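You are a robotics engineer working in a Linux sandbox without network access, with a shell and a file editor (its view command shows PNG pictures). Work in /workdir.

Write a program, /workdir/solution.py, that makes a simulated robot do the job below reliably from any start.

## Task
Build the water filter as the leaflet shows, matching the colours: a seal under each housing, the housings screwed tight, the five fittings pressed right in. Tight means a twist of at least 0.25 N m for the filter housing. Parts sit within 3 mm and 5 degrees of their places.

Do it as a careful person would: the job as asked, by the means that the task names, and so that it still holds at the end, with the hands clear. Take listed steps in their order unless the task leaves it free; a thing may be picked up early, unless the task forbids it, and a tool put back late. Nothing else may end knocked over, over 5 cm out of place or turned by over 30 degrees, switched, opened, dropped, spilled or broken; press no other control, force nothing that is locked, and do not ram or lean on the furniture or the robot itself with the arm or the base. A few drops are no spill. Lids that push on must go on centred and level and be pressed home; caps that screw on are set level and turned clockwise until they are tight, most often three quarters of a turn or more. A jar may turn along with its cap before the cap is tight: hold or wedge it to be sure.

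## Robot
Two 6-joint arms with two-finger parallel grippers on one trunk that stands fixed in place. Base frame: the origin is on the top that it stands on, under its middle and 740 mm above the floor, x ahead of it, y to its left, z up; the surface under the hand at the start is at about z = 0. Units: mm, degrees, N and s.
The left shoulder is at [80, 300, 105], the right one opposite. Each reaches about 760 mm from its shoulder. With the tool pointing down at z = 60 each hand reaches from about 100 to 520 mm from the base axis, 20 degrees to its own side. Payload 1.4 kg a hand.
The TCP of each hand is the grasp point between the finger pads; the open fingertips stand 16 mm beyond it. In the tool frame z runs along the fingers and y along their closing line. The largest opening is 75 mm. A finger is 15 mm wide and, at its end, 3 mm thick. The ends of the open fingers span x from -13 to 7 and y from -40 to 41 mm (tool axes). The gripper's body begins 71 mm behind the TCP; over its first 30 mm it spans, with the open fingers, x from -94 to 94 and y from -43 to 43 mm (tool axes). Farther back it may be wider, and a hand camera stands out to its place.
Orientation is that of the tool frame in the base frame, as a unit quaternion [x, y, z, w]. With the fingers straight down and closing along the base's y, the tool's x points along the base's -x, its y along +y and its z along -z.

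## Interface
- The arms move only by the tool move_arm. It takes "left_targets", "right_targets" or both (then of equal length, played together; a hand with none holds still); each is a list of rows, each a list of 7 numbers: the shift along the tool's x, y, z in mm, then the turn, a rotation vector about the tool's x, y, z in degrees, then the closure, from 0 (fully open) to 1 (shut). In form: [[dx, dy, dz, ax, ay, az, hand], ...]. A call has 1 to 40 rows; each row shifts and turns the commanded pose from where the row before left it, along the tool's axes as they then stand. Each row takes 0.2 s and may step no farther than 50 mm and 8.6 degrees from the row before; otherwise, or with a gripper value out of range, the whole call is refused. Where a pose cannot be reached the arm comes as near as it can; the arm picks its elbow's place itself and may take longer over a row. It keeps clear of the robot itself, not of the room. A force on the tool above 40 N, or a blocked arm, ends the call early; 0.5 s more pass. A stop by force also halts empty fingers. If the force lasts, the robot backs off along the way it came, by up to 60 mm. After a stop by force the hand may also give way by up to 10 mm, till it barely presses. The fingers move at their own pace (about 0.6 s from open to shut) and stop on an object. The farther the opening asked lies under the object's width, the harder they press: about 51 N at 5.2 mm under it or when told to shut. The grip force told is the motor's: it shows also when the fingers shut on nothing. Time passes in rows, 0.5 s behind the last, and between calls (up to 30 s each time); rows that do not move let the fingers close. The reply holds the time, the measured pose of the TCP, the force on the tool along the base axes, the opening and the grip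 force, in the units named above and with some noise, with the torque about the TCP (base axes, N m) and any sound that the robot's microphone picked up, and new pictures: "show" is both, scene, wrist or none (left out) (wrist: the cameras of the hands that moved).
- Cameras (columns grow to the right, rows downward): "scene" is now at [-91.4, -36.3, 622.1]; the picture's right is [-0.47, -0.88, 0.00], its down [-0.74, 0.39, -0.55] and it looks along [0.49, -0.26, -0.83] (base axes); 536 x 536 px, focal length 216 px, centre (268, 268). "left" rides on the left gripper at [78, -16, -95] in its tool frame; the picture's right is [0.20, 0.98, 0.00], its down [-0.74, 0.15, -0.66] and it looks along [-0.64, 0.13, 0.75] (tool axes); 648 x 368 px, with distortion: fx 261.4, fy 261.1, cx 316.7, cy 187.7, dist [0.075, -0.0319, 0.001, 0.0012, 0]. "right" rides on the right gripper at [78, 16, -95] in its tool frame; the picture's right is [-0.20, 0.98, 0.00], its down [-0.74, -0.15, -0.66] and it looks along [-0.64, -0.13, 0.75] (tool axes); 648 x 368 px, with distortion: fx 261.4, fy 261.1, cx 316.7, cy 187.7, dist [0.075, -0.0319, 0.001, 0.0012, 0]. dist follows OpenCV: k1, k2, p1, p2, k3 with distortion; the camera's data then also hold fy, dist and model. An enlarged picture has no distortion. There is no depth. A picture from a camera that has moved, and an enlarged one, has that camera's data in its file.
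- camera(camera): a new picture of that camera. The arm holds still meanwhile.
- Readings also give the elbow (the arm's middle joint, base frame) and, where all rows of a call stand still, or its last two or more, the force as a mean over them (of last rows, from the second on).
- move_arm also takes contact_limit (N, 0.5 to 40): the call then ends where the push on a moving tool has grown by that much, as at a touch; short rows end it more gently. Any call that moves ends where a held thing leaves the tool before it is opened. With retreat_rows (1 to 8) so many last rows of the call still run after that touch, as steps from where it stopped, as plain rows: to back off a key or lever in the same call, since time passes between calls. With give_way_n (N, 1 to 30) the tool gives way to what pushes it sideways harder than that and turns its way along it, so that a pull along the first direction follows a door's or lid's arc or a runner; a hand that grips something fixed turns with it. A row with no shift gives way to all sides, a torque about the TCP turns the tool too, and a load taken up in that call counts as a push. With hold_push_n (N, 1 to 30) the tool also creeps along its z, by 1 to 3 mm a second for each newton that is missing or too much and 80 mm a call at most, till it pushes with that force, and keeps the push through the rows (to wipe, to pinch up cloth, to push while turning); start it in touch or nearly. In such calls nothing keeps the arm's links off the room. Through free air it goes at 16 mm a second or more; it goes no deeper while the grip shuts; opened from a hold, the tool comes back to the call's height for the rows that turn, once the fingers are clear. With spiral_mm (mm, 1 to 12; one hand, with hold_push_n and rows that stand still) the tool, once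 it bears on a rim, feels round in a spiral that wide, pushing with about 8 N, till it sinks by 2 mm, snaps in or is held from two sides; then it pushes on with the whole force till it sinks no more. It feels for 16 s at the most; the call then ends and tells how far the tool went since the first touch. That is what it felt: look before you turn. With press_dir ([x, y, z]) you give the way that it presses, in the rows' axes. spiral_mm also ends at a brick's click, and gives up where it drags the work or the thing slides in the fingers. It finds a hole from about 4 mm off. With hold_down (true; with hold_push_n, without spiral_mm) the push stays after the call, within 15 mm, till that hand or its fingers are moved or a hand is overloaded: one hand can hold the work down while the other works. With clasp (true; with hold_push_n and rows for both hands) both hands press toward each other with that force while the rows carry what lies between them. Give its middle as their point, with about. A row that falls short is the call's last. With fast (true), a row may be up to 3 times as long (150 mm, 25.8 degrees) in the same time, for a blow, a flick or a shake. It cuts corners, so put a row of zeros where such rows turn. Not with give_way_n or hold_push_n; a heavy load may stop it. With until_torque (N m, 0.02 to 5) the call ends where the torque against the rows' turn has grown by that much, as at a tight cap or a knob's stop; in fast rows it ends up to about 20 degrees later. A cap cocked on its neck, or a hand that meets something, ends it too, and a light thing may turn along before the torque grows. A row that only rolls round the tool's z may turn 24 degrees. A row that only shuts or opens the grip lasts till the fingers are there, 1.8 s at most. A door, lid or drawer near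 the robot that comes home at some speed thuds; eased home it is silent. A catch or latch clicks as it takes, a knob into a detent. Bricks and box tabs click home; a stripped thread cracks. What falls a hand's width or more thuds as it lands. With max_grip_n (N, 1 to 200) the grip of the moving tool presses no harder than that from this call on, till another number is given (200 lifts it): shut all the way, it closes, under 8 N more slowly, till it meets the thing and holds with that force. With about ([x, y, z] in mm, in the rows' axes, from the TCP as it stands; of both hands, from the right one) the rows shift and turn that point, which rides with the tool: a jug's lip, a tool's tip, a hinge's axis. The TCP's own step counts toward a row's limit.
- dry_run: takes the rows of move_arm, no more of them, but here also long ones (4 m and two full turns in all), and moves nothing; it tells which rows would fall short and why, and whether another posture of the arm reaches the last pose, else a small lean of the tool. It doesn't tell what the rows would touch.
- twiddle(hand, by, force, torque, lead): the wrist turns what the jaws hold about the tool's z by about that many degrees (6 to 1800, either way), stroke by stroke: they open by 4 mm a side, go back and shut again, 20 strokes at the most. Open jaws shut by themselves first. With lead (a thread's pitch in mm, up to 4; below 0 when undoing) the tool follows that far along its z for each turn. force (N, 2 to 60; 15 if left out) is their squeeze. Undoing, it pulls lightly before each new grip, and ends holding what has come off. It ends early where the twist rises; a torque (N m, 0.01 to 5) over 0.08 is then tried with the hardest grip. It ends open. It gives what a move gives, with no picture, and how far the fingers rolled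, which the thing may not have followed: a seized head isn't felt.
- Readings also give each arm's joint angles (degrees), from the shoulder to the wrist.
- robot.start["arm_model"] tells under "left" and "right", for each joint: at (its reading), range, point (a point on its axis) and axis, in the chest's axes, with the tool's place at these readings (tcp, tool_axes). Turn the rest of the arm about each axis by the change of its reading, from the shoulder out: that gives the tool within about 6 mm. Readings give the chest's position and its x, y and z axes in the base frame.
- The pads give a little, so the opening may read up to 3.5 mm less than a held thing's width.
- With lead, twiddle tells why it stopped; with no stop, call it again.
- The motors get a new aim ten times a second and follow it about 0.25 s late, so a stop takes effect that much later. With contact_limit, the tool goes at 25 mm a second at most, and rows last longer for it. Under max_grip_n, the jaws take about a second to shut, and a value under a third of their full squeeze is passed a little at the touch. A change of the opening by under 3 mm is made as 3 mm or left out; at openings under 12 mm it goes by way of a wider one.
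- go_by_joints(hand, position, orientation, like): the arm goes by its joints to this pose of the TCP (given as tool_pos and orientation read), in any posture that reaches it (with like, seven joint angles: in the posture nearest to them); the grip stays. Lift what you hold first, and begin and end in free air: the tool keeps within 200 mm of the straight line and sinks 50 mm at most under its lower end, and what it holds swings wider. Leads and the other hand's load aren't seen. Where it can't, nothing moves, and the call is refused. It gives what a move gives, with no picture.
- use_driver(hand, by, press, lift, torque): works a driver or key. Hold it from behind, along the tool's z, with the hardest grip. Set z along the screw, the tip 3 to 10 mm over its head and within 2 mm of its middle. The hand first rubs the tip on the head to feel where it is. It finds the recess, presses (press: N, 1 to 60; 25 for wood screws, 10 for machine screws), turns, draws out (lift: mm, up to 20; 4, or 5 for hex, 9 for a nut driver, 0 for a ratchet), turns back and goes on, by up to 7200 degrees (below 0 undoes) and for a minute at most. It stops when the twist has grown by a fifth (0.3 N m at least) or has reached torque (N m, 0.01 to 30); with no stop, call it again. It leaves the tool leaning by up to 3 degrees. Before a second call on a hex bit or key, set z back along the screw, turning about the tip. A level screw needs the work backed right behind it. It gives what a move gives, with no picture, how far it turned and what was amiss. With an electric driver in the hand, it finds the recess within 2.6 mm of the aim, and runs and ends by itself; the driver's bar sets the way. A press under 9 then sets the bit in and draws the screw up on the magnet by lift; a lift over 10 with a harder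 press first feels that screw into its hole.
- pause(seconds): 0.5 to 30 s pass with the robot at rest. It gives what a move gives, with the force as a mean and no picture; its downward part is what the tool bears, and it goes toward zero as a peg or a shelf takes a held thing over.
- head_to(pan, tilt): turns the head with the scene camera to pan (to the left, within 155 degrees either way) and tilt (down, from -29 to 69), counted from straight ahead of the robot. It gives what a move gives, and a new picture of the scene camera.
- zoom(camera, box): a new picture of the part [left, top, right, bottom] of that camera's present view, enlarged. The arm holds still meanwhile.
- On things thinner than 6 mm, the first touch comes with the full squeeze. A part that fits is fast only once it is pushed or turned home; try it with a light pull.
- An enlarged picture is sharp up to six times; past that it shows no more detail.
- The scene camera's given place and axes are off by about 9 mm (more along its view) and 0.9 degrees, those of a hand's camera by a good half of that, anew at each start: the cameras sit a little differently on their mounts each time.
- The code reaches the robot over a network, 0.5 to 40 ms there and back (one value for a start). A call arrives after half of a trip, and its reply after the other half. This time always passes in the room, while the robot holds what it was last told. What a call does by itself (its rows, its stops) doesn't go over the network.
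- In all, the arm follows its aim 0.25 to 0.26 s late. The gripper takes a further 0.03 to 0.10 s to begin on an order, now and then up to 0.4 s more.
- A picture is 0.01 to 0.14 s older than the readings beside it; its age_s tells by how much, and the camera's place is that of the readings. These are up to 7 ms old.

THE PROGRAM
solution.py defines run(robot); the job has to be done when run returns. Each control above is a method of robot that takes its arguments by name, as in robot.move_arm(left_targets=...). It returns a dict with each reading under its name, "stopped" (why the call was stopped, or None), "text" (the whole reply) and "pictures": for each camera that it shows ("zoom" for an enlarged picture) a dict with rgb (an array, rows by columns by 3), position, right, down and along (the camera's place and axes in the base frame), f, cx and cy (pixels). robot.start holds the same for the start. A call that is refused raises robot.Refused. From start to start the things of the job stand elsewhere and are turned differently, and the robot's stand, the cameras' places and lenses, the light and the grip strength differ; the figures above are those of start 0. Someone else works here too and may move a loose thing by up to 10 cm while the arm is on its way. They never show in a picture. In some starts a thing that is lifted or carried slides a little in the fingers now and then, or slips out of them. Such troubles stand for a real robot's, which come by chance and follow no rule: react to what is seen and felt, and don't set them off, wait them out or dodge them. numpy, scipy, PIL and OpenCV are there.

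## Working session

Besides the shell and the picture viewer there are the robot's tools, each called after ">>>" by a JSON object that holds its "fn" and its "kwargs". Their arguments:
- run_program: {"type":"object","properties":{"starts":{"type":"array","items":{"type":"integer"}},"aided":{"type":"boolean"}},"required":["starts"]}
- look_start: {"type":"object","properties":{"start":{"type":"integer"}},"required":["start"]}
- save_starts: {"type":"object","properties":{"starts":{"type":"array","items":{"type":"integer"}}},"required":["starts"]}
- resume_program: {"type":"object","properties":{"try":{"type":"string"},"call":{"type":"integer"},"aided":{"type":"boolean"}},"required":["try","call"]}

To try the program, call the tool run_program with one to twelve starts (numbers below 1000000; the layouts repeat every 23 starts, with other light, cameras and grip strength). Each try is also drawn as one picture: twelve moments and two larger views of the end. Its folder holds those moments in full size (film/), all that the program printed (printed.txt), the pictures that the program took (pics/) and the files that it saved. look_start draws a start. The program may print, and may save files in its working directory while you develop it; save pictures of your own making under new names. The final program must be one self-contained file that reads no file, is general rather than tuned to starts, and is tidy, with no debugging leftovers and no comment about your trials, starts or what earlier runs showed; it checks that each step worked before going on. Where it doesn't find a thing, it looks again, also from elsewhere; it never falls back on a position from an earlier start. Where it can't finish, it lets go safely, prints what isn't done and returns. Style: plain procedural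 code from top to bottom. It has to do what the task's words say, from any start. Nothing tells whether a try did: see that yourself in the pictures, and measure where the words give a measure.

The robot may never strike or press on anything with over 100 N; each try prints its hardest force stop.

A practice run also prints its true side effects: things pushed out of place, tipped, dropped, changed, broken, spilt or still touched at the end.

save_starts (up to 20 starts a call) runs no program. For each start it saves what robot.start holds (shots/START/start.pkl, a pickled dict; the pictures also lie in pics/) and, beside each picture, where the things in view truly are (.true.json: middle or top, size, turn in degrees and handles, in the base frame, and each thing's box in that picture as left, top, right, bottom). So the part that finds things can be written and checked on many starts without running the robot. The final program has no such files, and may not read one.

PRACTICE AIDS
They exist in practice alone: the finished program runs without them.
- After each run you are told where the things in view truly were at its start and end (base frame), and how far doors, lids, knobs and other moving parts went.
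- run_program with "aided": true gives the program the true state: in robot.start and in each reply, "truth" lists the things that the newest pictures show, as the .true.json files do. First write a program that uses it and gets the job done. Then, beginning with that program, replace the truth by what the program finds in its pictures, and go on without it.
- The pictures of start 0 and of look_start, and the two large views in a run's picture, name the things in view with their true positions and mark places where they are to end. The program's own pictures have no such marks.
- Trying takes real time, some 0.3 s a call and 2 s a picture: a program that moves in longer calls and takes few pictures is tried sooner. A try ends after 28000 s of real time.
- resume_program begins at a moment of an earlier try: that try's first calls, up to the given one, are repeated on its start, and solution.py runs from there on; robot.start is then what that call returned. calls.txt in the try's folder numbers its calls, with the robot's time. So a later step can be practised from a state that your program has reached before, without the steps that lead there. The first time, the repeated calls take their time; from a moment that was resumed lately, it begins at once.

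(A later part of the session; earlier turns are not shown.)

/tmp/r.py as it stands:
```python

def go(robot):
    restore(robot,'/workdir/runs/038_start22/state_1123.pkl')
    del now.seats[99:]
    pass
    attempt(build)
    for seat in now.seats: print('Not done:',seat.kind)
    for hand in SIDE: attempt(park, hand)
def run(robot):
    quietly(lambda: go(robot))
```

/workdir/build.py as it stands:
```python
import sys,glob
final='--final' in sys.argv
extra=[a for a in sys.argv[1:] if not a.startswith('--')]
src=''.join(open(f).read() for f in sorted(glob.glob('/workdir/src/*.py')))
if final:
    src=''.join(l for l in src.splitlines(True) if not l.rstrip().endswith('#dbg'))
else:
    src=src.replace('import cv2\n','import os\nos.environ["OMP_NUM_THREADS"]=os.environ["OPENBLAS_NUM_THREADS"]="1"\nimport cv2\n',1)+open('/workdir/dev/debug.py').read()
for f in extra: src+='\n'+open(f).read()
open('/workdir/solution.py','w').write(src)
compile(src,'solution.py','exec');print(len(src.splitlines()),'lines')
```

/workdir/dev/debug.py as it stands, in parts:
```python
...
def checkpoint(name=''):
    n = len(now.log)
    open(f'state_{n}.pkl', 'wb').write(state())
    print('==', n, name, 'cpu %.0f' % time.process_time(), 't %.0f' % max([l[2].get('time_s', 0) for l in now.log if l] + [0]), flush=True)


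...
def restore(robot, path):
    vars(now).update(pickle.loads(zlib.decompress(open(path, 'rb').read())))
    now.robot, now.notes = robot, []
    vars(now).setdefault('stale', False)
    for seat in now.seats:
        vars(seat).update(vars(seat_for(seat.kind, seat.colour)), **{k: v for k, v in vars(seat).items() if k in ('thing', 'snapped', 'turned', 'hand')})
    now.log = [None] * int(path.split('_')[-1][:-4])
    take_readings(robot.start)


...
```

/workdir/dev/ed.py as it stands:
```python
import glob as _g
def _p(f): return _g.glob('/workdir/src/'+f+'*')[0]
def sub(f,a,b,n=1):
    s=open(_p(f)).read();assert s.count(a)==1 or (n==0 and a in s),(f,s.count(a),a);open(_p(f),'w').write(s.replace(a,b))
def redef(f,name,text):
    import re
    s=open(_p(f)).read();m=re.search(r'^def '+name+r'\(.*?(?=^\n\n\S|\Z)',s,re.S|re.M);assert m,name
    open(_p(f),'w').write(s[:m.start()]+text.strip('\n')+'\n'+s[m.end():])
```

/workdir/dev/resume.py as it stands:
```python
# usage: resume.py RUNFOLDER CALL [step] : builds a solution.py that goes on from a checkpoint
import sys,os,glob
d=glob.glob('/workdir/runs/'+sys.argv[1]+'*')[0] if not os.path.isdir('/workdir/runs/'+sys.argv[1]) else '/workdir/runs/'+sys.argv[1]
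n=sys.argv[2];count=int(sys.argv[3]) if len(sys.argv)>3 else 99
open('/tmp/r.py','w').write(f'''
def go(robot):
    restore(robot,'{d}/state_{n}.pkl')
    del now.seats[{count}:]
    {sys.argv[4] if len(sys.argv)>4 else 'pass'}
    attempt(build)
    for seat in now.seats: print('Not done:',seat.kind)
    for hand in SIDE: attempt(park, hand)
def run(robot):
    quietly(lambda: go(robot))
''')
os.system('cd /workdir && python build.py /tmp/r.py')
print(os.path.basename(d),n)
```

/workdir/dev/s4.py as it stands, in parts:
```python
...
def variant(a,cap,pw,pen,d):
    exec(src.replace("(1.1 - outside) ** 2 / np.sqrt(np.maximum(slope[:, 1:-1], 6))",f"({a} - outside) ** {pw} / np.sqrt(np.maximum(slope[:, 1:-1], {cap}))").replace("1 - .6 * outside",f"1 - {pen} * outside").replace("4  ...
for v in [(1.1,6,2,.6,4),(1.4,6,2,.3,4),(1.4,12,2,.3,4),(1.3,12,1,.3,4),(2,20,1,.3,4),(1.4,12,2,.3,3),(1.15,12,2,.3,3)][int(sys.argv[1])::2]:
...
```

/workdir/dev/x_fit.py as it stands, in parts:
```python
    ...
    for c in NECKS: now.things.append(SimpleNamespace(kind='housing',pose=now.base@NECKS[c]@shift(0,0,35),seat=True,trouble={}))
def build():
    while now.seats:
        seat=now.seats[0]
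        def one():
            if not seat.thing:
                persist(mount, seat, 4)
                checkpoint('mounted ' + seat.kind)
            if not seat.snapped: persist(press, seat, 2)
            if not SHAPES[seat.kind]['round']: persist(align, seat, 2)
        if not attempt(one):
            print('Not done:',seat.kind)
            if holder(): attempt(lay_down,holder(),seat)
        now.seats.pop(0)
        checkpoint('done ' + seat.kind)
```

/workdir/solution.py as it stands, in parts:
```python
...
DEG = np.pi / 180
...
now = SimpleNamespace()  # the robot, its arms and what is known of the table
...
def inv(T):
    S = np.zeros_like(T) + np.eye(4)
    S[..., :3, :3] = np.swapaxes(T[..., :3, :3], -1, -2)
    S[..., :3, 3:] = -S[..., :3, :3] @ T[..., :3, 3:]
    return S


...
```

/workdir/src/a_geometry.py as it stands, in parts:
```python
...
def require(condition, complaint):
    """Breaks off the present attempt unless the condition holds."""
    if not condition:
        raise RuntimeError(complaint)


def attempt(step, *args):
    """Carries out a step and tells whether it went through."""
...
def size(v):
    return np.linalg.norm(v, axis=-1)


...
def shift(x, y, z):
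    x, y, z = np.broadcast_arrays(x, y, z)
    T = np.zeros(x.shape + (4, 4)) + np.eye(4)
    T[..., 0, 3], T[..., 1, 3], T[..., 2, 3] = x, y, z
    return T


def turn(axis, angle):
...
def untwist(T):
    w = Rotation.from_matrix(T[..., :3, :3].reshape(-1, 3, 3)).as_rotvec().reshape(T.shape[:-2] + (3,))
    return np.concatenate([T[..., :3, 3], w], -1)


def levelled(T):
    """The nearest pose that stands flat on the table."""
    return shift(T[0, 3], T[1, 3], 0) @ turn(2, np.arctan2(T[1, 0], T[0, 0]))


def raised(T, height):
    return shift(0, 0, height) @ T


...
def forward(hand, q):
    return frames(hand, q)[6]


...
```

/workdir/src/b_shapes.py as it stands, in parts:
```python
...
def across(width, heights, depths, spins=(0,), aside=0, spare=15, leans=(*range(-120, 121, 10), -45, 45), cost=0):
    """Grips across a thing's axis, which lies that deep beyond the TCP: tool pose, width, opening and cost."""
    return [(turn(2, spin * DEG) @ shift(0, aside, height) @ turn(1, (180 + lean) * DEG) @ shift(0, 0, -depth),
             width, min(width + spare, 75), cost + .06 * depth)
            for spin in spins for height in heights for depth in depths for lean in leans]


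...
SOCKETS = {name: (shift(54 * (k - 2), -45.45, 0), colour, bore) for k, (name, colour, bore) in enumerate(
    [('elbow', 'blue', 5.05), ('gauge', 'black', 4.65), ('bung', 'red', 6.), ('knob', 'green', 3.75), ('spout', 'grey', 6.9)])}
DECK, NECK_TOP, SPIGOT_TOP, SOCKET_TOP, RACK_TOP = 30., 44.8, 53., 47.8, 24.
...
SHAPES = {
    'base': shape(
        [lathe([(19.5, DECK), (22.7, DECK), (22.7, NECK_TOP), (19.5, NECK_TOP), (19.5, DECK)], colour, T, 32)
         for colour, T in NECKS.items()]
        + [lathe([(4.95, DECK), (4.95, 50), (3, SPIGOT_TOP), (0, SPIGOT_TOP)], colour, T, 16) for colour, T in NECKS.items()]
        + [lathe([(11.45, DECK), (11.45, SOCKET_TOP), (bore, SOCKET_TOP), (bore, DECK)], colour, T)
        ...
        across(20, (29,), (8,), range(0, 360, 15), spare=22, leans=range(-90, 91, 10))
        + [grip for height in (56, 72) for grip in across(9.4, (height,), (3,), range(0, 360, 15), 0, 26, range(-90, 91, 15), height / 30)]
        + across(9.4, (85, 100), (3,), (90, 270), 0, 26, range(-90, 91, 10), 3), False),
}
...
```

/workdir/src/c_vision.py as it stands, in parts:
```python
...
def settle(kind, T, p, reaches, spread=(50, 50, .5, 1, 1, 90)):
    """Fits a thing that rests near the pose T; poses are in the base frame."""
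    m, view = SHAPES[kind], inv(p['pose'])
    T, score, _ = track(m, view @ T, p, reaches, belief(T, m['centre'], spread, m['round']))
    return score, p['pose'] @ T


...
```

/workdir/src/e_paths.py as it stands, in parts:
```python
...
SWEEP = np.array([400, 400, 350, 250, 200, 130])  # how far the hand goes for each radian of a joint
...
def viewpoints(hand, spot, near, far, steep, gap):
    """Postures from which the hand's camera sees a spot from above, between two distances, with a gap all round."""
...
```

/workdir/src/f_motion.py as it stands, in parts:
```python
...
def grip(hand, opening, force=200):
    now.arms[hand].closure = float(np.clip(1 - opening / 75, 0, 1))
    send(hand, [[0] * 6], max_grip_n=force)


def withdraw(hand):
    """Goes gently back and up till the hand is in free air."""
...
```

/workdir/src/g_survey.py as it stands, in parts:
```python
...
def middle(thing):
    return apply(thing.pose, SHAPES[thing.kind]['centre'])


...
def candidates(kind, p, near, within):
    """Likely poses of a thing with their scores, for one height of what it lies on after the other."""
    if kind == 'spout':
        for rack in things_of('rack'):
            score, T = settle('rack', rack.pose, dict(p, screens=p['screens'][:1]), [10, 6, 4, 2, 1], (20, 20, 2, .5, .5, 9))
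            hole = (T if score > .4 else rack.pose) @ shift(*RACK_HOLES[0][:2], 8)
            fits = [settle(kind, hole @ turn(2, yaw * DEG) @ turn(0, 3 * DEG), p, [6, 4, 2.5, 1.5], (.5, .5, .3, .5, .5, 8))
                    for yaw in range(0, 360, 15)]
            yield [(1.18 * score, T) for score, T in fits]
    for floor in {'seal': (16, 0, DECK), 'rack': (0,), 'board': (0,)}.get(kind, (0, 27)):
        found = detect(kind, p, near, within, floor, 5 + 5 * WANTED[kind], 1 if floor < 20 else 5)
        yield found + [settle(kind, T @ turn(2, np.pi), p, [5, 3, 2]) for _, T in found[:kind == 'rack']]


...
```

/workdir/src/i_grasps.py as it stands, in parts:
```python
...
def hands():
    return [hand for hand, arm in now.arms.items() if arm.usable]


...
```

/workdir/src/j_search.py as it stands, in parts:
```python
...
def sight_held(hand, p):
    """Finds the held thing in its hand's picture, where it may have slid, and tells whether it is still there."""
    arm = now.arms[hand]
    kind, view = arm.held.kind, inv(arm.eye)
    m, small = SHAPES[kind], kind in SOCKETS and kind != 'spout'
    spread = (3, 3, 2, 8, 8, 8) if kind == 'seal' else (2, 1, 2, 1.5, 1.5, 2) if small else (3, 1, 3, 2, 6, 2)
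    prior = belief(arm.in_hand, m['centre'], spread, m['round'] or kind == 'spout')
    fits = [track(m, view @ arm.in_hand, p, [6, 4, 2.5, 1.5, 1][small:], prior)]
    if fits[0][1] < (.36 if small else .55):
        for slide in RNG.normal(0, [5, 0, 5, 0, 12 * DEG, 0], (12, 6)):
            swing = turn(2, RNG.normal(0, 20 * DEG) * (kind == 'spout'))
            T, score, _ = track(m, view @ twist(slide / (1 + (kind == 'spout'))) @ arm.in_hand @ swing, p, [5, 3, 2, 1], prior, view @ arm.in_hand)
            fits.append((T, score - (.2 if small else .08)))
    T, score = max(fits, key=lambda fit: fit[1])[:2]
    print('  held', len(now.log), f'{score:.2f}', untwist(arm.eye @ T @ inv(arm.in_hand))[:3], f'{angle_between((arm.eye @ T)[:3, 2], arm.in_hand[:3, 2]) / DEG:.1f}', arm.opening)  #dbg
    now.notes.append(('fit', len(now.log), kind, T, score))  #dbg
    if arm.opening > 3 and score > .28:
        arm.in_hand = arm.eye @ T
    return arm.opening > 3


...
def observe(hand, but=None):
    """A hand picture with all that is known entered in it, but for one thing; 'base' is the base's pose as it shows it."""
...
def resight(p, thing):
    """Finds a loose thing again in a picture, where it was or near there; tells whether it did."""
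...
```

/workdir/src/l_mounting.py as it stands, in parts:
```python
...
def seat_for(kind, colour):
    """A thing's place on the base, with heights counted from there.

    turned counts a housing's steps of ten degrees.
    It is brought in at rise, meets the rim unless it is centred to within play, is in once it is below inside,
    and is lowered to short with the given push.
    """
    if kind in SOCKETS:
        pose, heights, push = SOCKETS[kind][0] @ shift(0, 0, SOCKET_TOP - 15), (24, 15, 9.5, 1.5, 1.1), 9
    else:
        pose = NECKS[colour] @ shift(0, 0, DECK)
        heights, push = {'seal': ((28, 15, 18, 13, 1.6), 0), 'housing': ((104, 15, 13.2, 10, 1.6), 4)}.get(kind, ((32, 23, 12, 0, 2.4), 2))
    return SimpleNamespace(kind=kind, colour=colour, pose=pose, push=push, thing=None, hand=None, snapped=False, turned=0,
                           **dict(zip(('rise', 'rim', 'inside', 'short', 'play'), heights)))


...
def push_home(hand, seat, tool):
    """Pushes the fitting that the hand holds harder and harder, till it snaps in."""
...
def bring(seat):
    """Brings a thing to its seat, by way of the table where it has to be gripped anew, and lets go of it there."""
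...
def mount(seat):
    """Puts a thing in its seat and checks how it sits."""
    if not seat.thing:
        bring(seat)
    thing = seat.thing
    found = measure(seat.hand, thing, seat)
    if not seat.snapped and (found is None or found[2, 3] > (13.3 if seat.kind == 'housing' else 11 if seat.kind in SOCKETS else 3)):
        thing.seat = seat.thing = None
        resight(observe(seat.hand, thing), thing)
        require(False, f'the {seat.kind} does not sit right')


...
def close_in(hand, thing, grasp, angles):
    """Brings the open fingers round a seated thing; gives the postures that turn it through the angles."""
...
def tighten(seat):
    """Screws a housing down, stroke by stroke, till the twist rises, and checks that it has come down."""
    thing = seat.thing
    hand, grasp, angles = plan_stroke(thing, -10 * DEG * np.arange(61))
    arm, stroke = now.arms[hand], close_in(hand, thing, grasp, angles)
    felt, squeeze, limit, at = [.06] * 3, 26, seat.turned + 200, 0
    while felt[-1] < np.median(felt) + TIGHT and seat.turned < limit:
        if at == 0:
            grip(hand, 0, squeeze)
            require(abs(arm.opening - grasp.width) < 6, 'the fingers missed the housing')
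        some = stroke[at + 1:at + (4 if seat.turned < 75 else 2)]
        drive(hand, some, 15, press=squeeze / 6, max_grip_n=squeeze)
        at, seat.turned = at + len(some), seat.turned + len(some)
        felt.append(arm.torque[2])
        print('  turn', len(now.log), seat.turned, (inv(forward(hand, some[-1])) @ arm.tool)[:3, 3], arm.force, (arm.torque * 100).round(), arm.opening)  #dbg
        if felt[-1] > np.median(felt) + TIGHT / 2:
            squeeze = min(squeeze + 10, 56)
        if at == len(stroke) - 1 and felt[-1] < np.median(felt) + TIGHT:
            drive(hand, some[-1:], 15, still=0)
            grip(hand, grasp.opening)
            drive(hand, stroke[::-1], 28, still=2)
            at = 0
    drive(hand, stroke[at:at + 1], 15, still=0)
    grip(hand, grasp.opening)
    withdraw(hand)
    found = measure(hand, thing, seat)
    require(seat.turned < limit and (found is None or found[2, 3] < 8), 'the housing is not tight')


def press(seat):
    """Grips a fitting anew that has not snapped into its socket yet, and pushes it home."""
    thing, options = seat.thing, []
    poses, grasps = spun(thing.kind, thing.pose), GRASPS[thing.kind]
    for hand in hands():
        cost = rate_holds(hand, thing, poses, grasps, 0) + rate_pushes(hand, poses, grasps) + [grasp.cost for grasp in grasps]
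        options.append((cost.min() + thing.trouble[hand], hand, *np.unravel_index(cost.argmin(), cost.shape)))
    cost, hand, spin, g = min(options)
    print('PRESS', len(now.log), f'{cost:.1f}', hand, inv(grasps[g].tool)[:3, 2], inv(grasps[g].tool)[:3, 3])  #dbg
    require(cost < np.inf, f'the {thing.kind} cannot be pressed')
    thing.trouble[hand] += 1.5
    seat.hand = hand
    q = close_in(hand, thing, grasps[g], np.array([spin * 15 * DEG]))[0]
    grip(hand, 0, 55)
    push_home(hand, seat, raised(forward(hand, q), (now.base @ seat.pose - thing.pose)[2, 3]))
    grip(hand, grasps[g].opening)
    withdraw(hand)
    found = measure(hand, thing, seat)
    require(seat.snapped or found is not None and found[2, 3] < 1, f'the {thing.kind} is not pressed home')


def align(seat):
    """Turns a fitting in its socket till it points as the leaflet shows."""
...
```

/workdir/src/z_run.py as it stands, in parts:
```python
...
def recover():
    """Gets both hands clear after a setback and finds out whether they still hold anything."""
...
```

```bash
cd /workdir; cat > /tmp/e.py <<'E'
exec(open('/workdir/dev/ed.py').read())
sub('c',"(1.1 - outside) ** 2 / np.sqrt(np.maximum(slope[:, 1:-1], 6))","(1.3 - outside) / np.sqrt(np.maximum(slope[:, 1:-1], 12))")
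sub('c',"1 - .6 * outside","1 - .3 * outside")
sub('g',"[(1.18 * score, T) for","[(1.1 * score, T) for")
sub('g',"""    for floor in {'seal': (16, 0, DECK), 'rack': (0,), 'board': (0,)}.get(kind, (0, 27)):
""","""        near, within = next(((spot, 250) for what, spot, radius in now.hints[::-1] if what == kind and radius > 50), (near, 0))
    for floor in {'seal': (16, 0, DECK), 'rack': (0,), 'board': (0,)}.get(kind, (0, 27)):
""")
sub('b',"for height in (56, 72) for grip in across(9.4, (height,), (3,), range(0, 360, 15), 0, 26, range(-90, 91, 15), height / 30)]",
"for height in (56, 72) for grip in across(9.4, (height,), (3,), range(0, 360, 15), 0, 26, range(-90, 91, 15), height / 6 - 9)]")
sub('b',"range(-90, 91, 10), 3), False)","range(-90, 91, 10), 8), False)")
sub('j',"m, small = SHAPES[kind], kind in SOCKETS and kind != 'spout'","m, small = SHAPES[kind], kind in SOCKETS")
redef('l','measure','''
def stand_off(hand, thing):
    """Brings a hand's camera to where it sees a thing well, this hand's if it can; gives that hand."""
    near = 120 + SHAPES[thing.kind]['reach'] / 2
    for far, steep in ((near + 110, 55), (near + 200, 75)):
        for viewer in sorted(hands(), key=lambda other: other != hand):
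            choice = viewpoints(viewer, middle(thing), near, far, steep * DEG, 25)
            if len(choice) and attempt(travel, viewer, choice[abs(size((choice - now.arms[viewer].q) * SWEEP) - 160).argmin()]):
                return viewer
    return hand


def measure(seat):
    """The seated thing's pose from its seat, as the hand's camera shows it from here or else from nearby; None if it is not seen."""
    thing, play = seat.thing, .3 if seat.kind in SOCKETS else 1
    facing = levelled(inv(now.base) @ thing.pose)[:3, :3]
    for view in range(4):
        if view:
            seat.hand = stand_off(seat.hand, thing)
        p = observe(seat.hand, thing)
        T = p['base'] @ seat.pose
        T[:3, :3] = T[:3, :3] @ facing
        guesses = [raised(T, height) @ turn(2, yaw * DEG) for height in (0, 6, 12)
                   for yaw in ([0] if SHAPES[thing.kind]['round'] else range(-30, 31, 10))]
        score, S = max((settle(thing.kind, S, p, [4, 2.5, 1.5, 1], (play, play, 4, 1, 1, 20)) for S in guesses), key=lambda fit: fit[0])
        found = inv(p['base'] @ seat.pose) @ S
        now.notes.append(('fit', len(now.log), thing.kind, inv(p['pose']) @ S, score))  #dbg
        print('  measured', len(now.log), f"{score:.2f} base {p['base score']:.2f}", untwist(found) * [1, 1, 1, 57, 57, 57])  #dbg
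        if score > .45 and p['base seen']:
            thing.pose = now.base @ seat.pose @ shift(0, 0, found[2, 3]) @ turn(2, untwist(levelled(found))[5])
            return found
    return None
''')
redef('l','mount','''
def unseat(seat, complaint):
    """Takes a thing that turns out not to be in its seat for a loose one again."""
    thing = seat.thing
    thing.seat = seat.thing = None
    seat.sits, seat.turned = False, 0
    resight(observe(seat.hand, thing), thing)
    require(False, complaint)


def mount(seat):
    """Puts a thing in its seat and checks how it sits."""
    if not seat.thing:
        bring(seat)
    found = measure(seat)
    height = found[2, 3] if found is not None else 0 if seat.kind in SOCKETS else np.inf
    if not seat.snapped and height > (13.3 if seat.kind == 'housing' else 11 if seat.kind in SOCKETS else 3):
        unseat(seat, f'the {seat.kind} does not sit right')
    seat.sits = True
    checkpoint('mounted ' + seat.kind)  #dbg
''')
sub('l',"thing=None, hand=None, snapped=False, turned=0,\n                           ","thing=None, hand=None,\n                           sits=False, snapped=False, tight=False, turned=0, ")
sub('l',"""    found = measure(hand, thing, seat)
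    require(seat.turned < limit and (found is None or found[2, 3] < 8), 'the housing is not tight')
""","""    found = measure(seat)
    require(seat.turned < limit and (found is None or found[2, 3] < 8), 'the housing is not tight')
    seat.tight = True
""")
sub('l',"""    arm, stroke = now.arms[hand], close_in(hand, thing, grasp, angles)
""","""    arm, stroke, seat.hand = now.arms[hand], close_in(hand, thing, grasp, angles), hand
""")
sub('l',"""    push_home(hand, seat, raised(forward(hand, q), (now.base @ seat.pose - thing.pose)[2, 3]))
    grip(hand, grasps[g].opening)
    withdraw(hand)
    found = measure(hand, thing, seat)
    require(seat.snapped or found is not None and found[2, 3] < 1, f'the {thing.kind} is not pressed home')
""","""    gripped = now.arms[hand].opening > 3
    if gripped:
        push_home(hand, seat, raised(forward(hand, q), (now.base @ seat.pose - thing.pose)[2, 3]))
    grip(hand, grasps[g].opening)
    withdraw(hand)
    found = measure(seat)
    if found is None and not gripped:
        unseat(seat, f'the {thing.kind} is not in its socket')
    require(seat.snapped or found is not None and found[2, 3] < 1.5, f'the {thing.kind} is not pressed home')
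    seat.snapped = True
""")
sub('l',"found = measure(seat.hand, thing, seat)","found = measure(seat)")
redef('z','persist','''
def complete(seat):
    """Does what is left to do at a seat."""
    if not seat.sits:
        mount(seat)
    if seat.kind == 'housing' and not seat.tight:
        tighten(seat)
    if seat.kind in SOCKETS and not seat.snapped:
        press(seat)
    if not SHAPES[seat.kind]['round']:
        align(seat)
''')
redef('z','build','''
def build():
    while now.seats:
        setbacks = 0
        while not attempt(complete, now.seats[0]):
            recover()
            setbacks += 1
            require(setbacks < 10, f'giving up on the {now.seats[0].kind}')
        seat = now.seats[0]  #dbg
        now.seats.pop(0)
        checkpoint('done ' + seat.kind)  #dbg
''')
s=open('/workdir/dev/debug.py').read().replace("'turned', 'hand')","'turned', 'hand', 'sits', 'tight')");open('/workdir/dev/debug.py','w').write(s)
E
python /tmp/e.py; python dev/resume.py 038_start22 1123
```

```text
2133 lines
038_start22 1123
```

>>> {"fn": "resume_program", "kwargs": {"try": "038_start22", "call": 1123}}

```text
start 22: the program ran to its end; ended at 2627 s after 81 calls; force stops 0; side effects: none; picture: runs/041_start22/film.png
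truly, at the start (base frame, mm): filter base middle [293.0, -115.0, 27.0], turned -90.0 degrees; seal ring middle [426.0, -28.0, 19.0], turned 90.0 degrees; sediment cartridge middle [138.0, -73.0, 48.0], turned 131.0 degrees; seal ring middle [426.0, -115.0, 19.0], turned 90.0 degrees; carbon cartridge middle [512.0, 23.0, 48.0], turned 30.0 degrees; seal ring middle [426.0, -202.0, 19.0], turned 90.0 degrees; resin cartridge middle [273.0, 86.0, 48.0], turned -132.0 degrees; filter housing middle [144.0, 61.0, 28.0], turned -22.0 degrees; filter housing middle [362.0, 106.0, 28.0], turned 146.0 degrees; filter housing middle [475.0, 154.0, 28.0], turned 40.0 degrees; inlet elbow middle [499.0, -261.0, 8.0], turned -90.0 degrees; pressure gauge middle [609.0, -357.0, 19.0], turned -109.0 degrees; drain bung middle [494.0, -111.0, 11.0], turned -88.0 degrees; tap knob middle [413.0, -408.0, 15.0], turned -66.0 degrees; swan spout middle [258.0, -360.0, 75.0], turned -90.0 degrees; pilot nozzle middle [398.0, 300.0, 38.0], turned 90.0 degrees
truly, at the end (base frame, mm): filter base middle [293.0, -114.0, 27.0], turned -90.0 degrees; sediment cartridge middle [322.0, -27.0, 78.0], turned 91.0 degrees; seal ring middle [322.0, -201.0, 32.0], turned 23.0 degrees; carbon cartridge middle [322.0, -114.0, 78.0], turned 24.0 degrees; resin cartridge middle [323.0, -201.0, 78.0], turned -48.0 degrees; filter housing middle [323.0, -114.0, 88.0], turned 176.0 degrees; filter housing middle [322.0, -27.0, 88.0], turned 54.0 degrees; filter housing middle [323.0, -201.0, 88.0], turned -79.0 degrees; inlet elbow middle [239.0, -6.0, 54.0], turned -90.0 degrees; pressure gauge middle [246.0, -60.0, 52.0], turned -126.0 degrees; drain bung middle [247.0, -114.0, 49.0], turned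 -156.0 degrees; tap knob middle [413.0, -408.0, 15.0], turned -66.0 degrees; swan spout middle [208.0, -188.0, 8.0], turned -56.0 degrees
the spout is not in its socket
the spout cannot be reached
the spout cannot be reached
the spout cannot be reached
the spout cannot be reached
the spout cannot be reached
Not done: spout
 calls 1204 cpu 40
```

```bash
cd /workdir; grep -v "search" runs/041_start22/trace.txt | cut -c1-170 | head -120
```

```text
PLAN 1124 spout 6.0 right [ 277.  -363.1   34.8]   [ 0.3  0.  -1. ] [-14.5   0.   57.1] [-26.3   0.   -9.5]
  seen 1128 spout 0.59 0.60 [ 274.4 -365.7   34.5] [-2.6 -2.6 -0.3] [-0.  0.  1.]
  at 1130 [-0.7 -0.7  0.1] [ 2.4 -0.4  0. ]
  grip 1131 8.3 9.4 [-0.9 -0.5  0.2] [3.  1.  0.7]
  held 1133 0.38 [ 0.1  0.8 -1. ] 1.4 8.3
SEAT 1133 spout 4.8 285
== 1133 held spout cpu 7 t 2485
  held 1135 0.23 [-1.  -0.4 -0.4] 0.7 8.3
  off 1135 base 0.59 [-2.6  1.   0.2] [ 4.4 -1.7 30. ] [-0.3 -0.2] [ 1.5 -1.   5.9]
  held 1137 0.35 [-1.6  1.1 -0.2] 2.0 8.3
  off 1137 base 0.45 [-2.4  1.4  0.3] [ 3.7 -1.5 29.6] [ 0.2 -0.9] [ 0.5 -2.9  7.8]
  held 1140 0.45 [-0.4 -0.9  2.2] 1.1 8.6
  off 1140 base 0.48 [-3.2 -0.8 -1.3] [-5.9 13.3 17.3] [-0.1 -2.5] [-3.2 -5.2 25.2]
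  MISS 1141 next [0. 0. 0.]
  held 1143 0.44 [ 1.1  0.1 -0.5] 0.3 8.6
  off 1143 base 0.49 [-2.9 -0.3  1. ] [-6.5 13.9 20.9] [ 1.8 -3.4] [-1.3  6.2 -8.5]
  held 1147 0.45 [-2.   0.6  1.6] 1.5 8.6
  off 1147 base 0.40 [-5.6  0.3 -2.1] [-1.   7.1 21.1] [ 0.6 -4. ] [-2.3 -3.5 28.7]
  MISS 1148 next [0.  0.2 0. ]
  held 1150 0.48 [-0.1 -0.1  0.9] 0.9 8.6
  off 1150 base 0.49 [-2.4 -0.2  0.9] [-1.4  7.6 21.6] [-0.5 -0.8] [-1.5  0.2  2.7]
  held 1155 0.46 [-1.6  0.1  0.1] 0.7 8.6
  off 1155 base 0.50 [-2.8 -0.2 -0.6] [ 4.2 -3.7  8.6] [-0.9 -0.2] [-1.3 -2.4 17.5]
  push 1156 16 False [-2.   0.3 -5.7] [ 0.  -2.9 25.8]
  push 1157 20 False [-2.1 -0.1 -5.2] [ 1.  -2.4 27.3]
  push 1158 25 False [-2.5 -0.6 -5. ] [ 0.1 -3.  31.5]
  push 1159 30 False [-2.8 -0.7 -4.7] [-0.3 -3.  35.9]
  measured 1163 0.40 base 0.53 [ -0.2  -0.5   1.5  -1.4  -0.8 -90.6]
  measured 1166 0.25 base 0.64 [  0.   -0.1  -1.3  -0.1  -0.2 -98.1]
  measured 1168 0.19 base 0.60 [ -0.1   0.    5.3  -0.2   0.3 -85.8]
  measured 1170 0.26 base 0.53 [ -0.1  -0.1   4.9  -0.3   0.2 -45.9]
== 1170 mounted spout cpu 13 t 2558
PRESS 1170 2.6 right [ 0.3  0.  -1. ] [-14.5  -0.   57.1]
  measured 1180 0.29 base 0.54 [ -0.1  -0.2   0.9  -0.6  -0.2 -92.3]
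  measured 1182 0.33 base 0.87 [ -0.   -0.    2.   -0.1  -0.  -97.4]
  measured 1184 0.26 base 0.80 [ -0.    0.   -1.7   0.1   0.1 -85.6]
  measured 1186 0.35 base 0.79 [  0.    0.   -0.5   0.2  -0.1 -46.7]
  seen 1187 spout 0.38 0.77 [ 212.8 -228.8   37.1] [-27.4  -0.2 -29.3] [-0.4  0.9 -0.1]
Setback: the spout is not in its socket
   at 1187 ['complete', 'press', 'unseat']
  found spout 0.72 [ 200.9 -243.7   10.4] [-0.5  0.8 -0.1]
Setback: the spout cannot be reached
   at 1196 ['complete', 'mount', 'bring', 'fetch']
Setback: the spout cannot be reached
   at 1197 ['complete', 'mount', 'bring', 'fetch']
Setback: the spout cannot be reached
   at 1198 ['complete', 'mount', 'bring', 'fetch']
Setback: the spout cannot be reached
   at 1199 ['complete', 'mount', 'bring', 'fetch']
Setback: the spout cannot be reached
   at 1200 ['complete', 'mount', 'bring', 'fetch']
Setback: the spout cannot be reached
   at 1201 ['complete', 'mount', 'bring', 'fetch']
Setback: the spout cannot be reached
   at 1202 ['complete', 'mount', 'bring', 'fetch']
Setback: the spout cannot be reached
   at 1203 ['complete', 'mount', 'bring', 'fetch']
Setback: the spout cannot be reached
   at 1204 ['complete', 'mount', 'bring', 'fetch']
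Setback: giving up on the spout
   at 1204 ['build']
Not done: spout
Not done: knob
```

```bash
cd /workdir; ls; wc -l src/*.py; ls runs | tail -20
```

```text
build.py
dev
mont.py
pics
runs
shots
solution.py
src
start0
tab.py
   164 src/a_geometry.py
   178 src/b_shapes.py
   229 src/c_vision.py
    93 src/d_body.py
   131 src/e_paths.py
   213 src/f_motion.py
   160 src/g_survey.py
    71 src/h_calibrate.py
   214 src/i_grasps.py
   148 src/j_search.py
   118 src/k_handling.py
   281 src/l_mounting.py
    66 src/z_run.py
  2066 total
029_start18
029_start22
029_start7
029_start9
030_start15
030_start22
030_start9
031_start22
032_start22
033_start22
034_start22
035_start22
036_start0
036_start13
036_start17
037_start22
038_start22
039_start22
040_start22
041_start22
```

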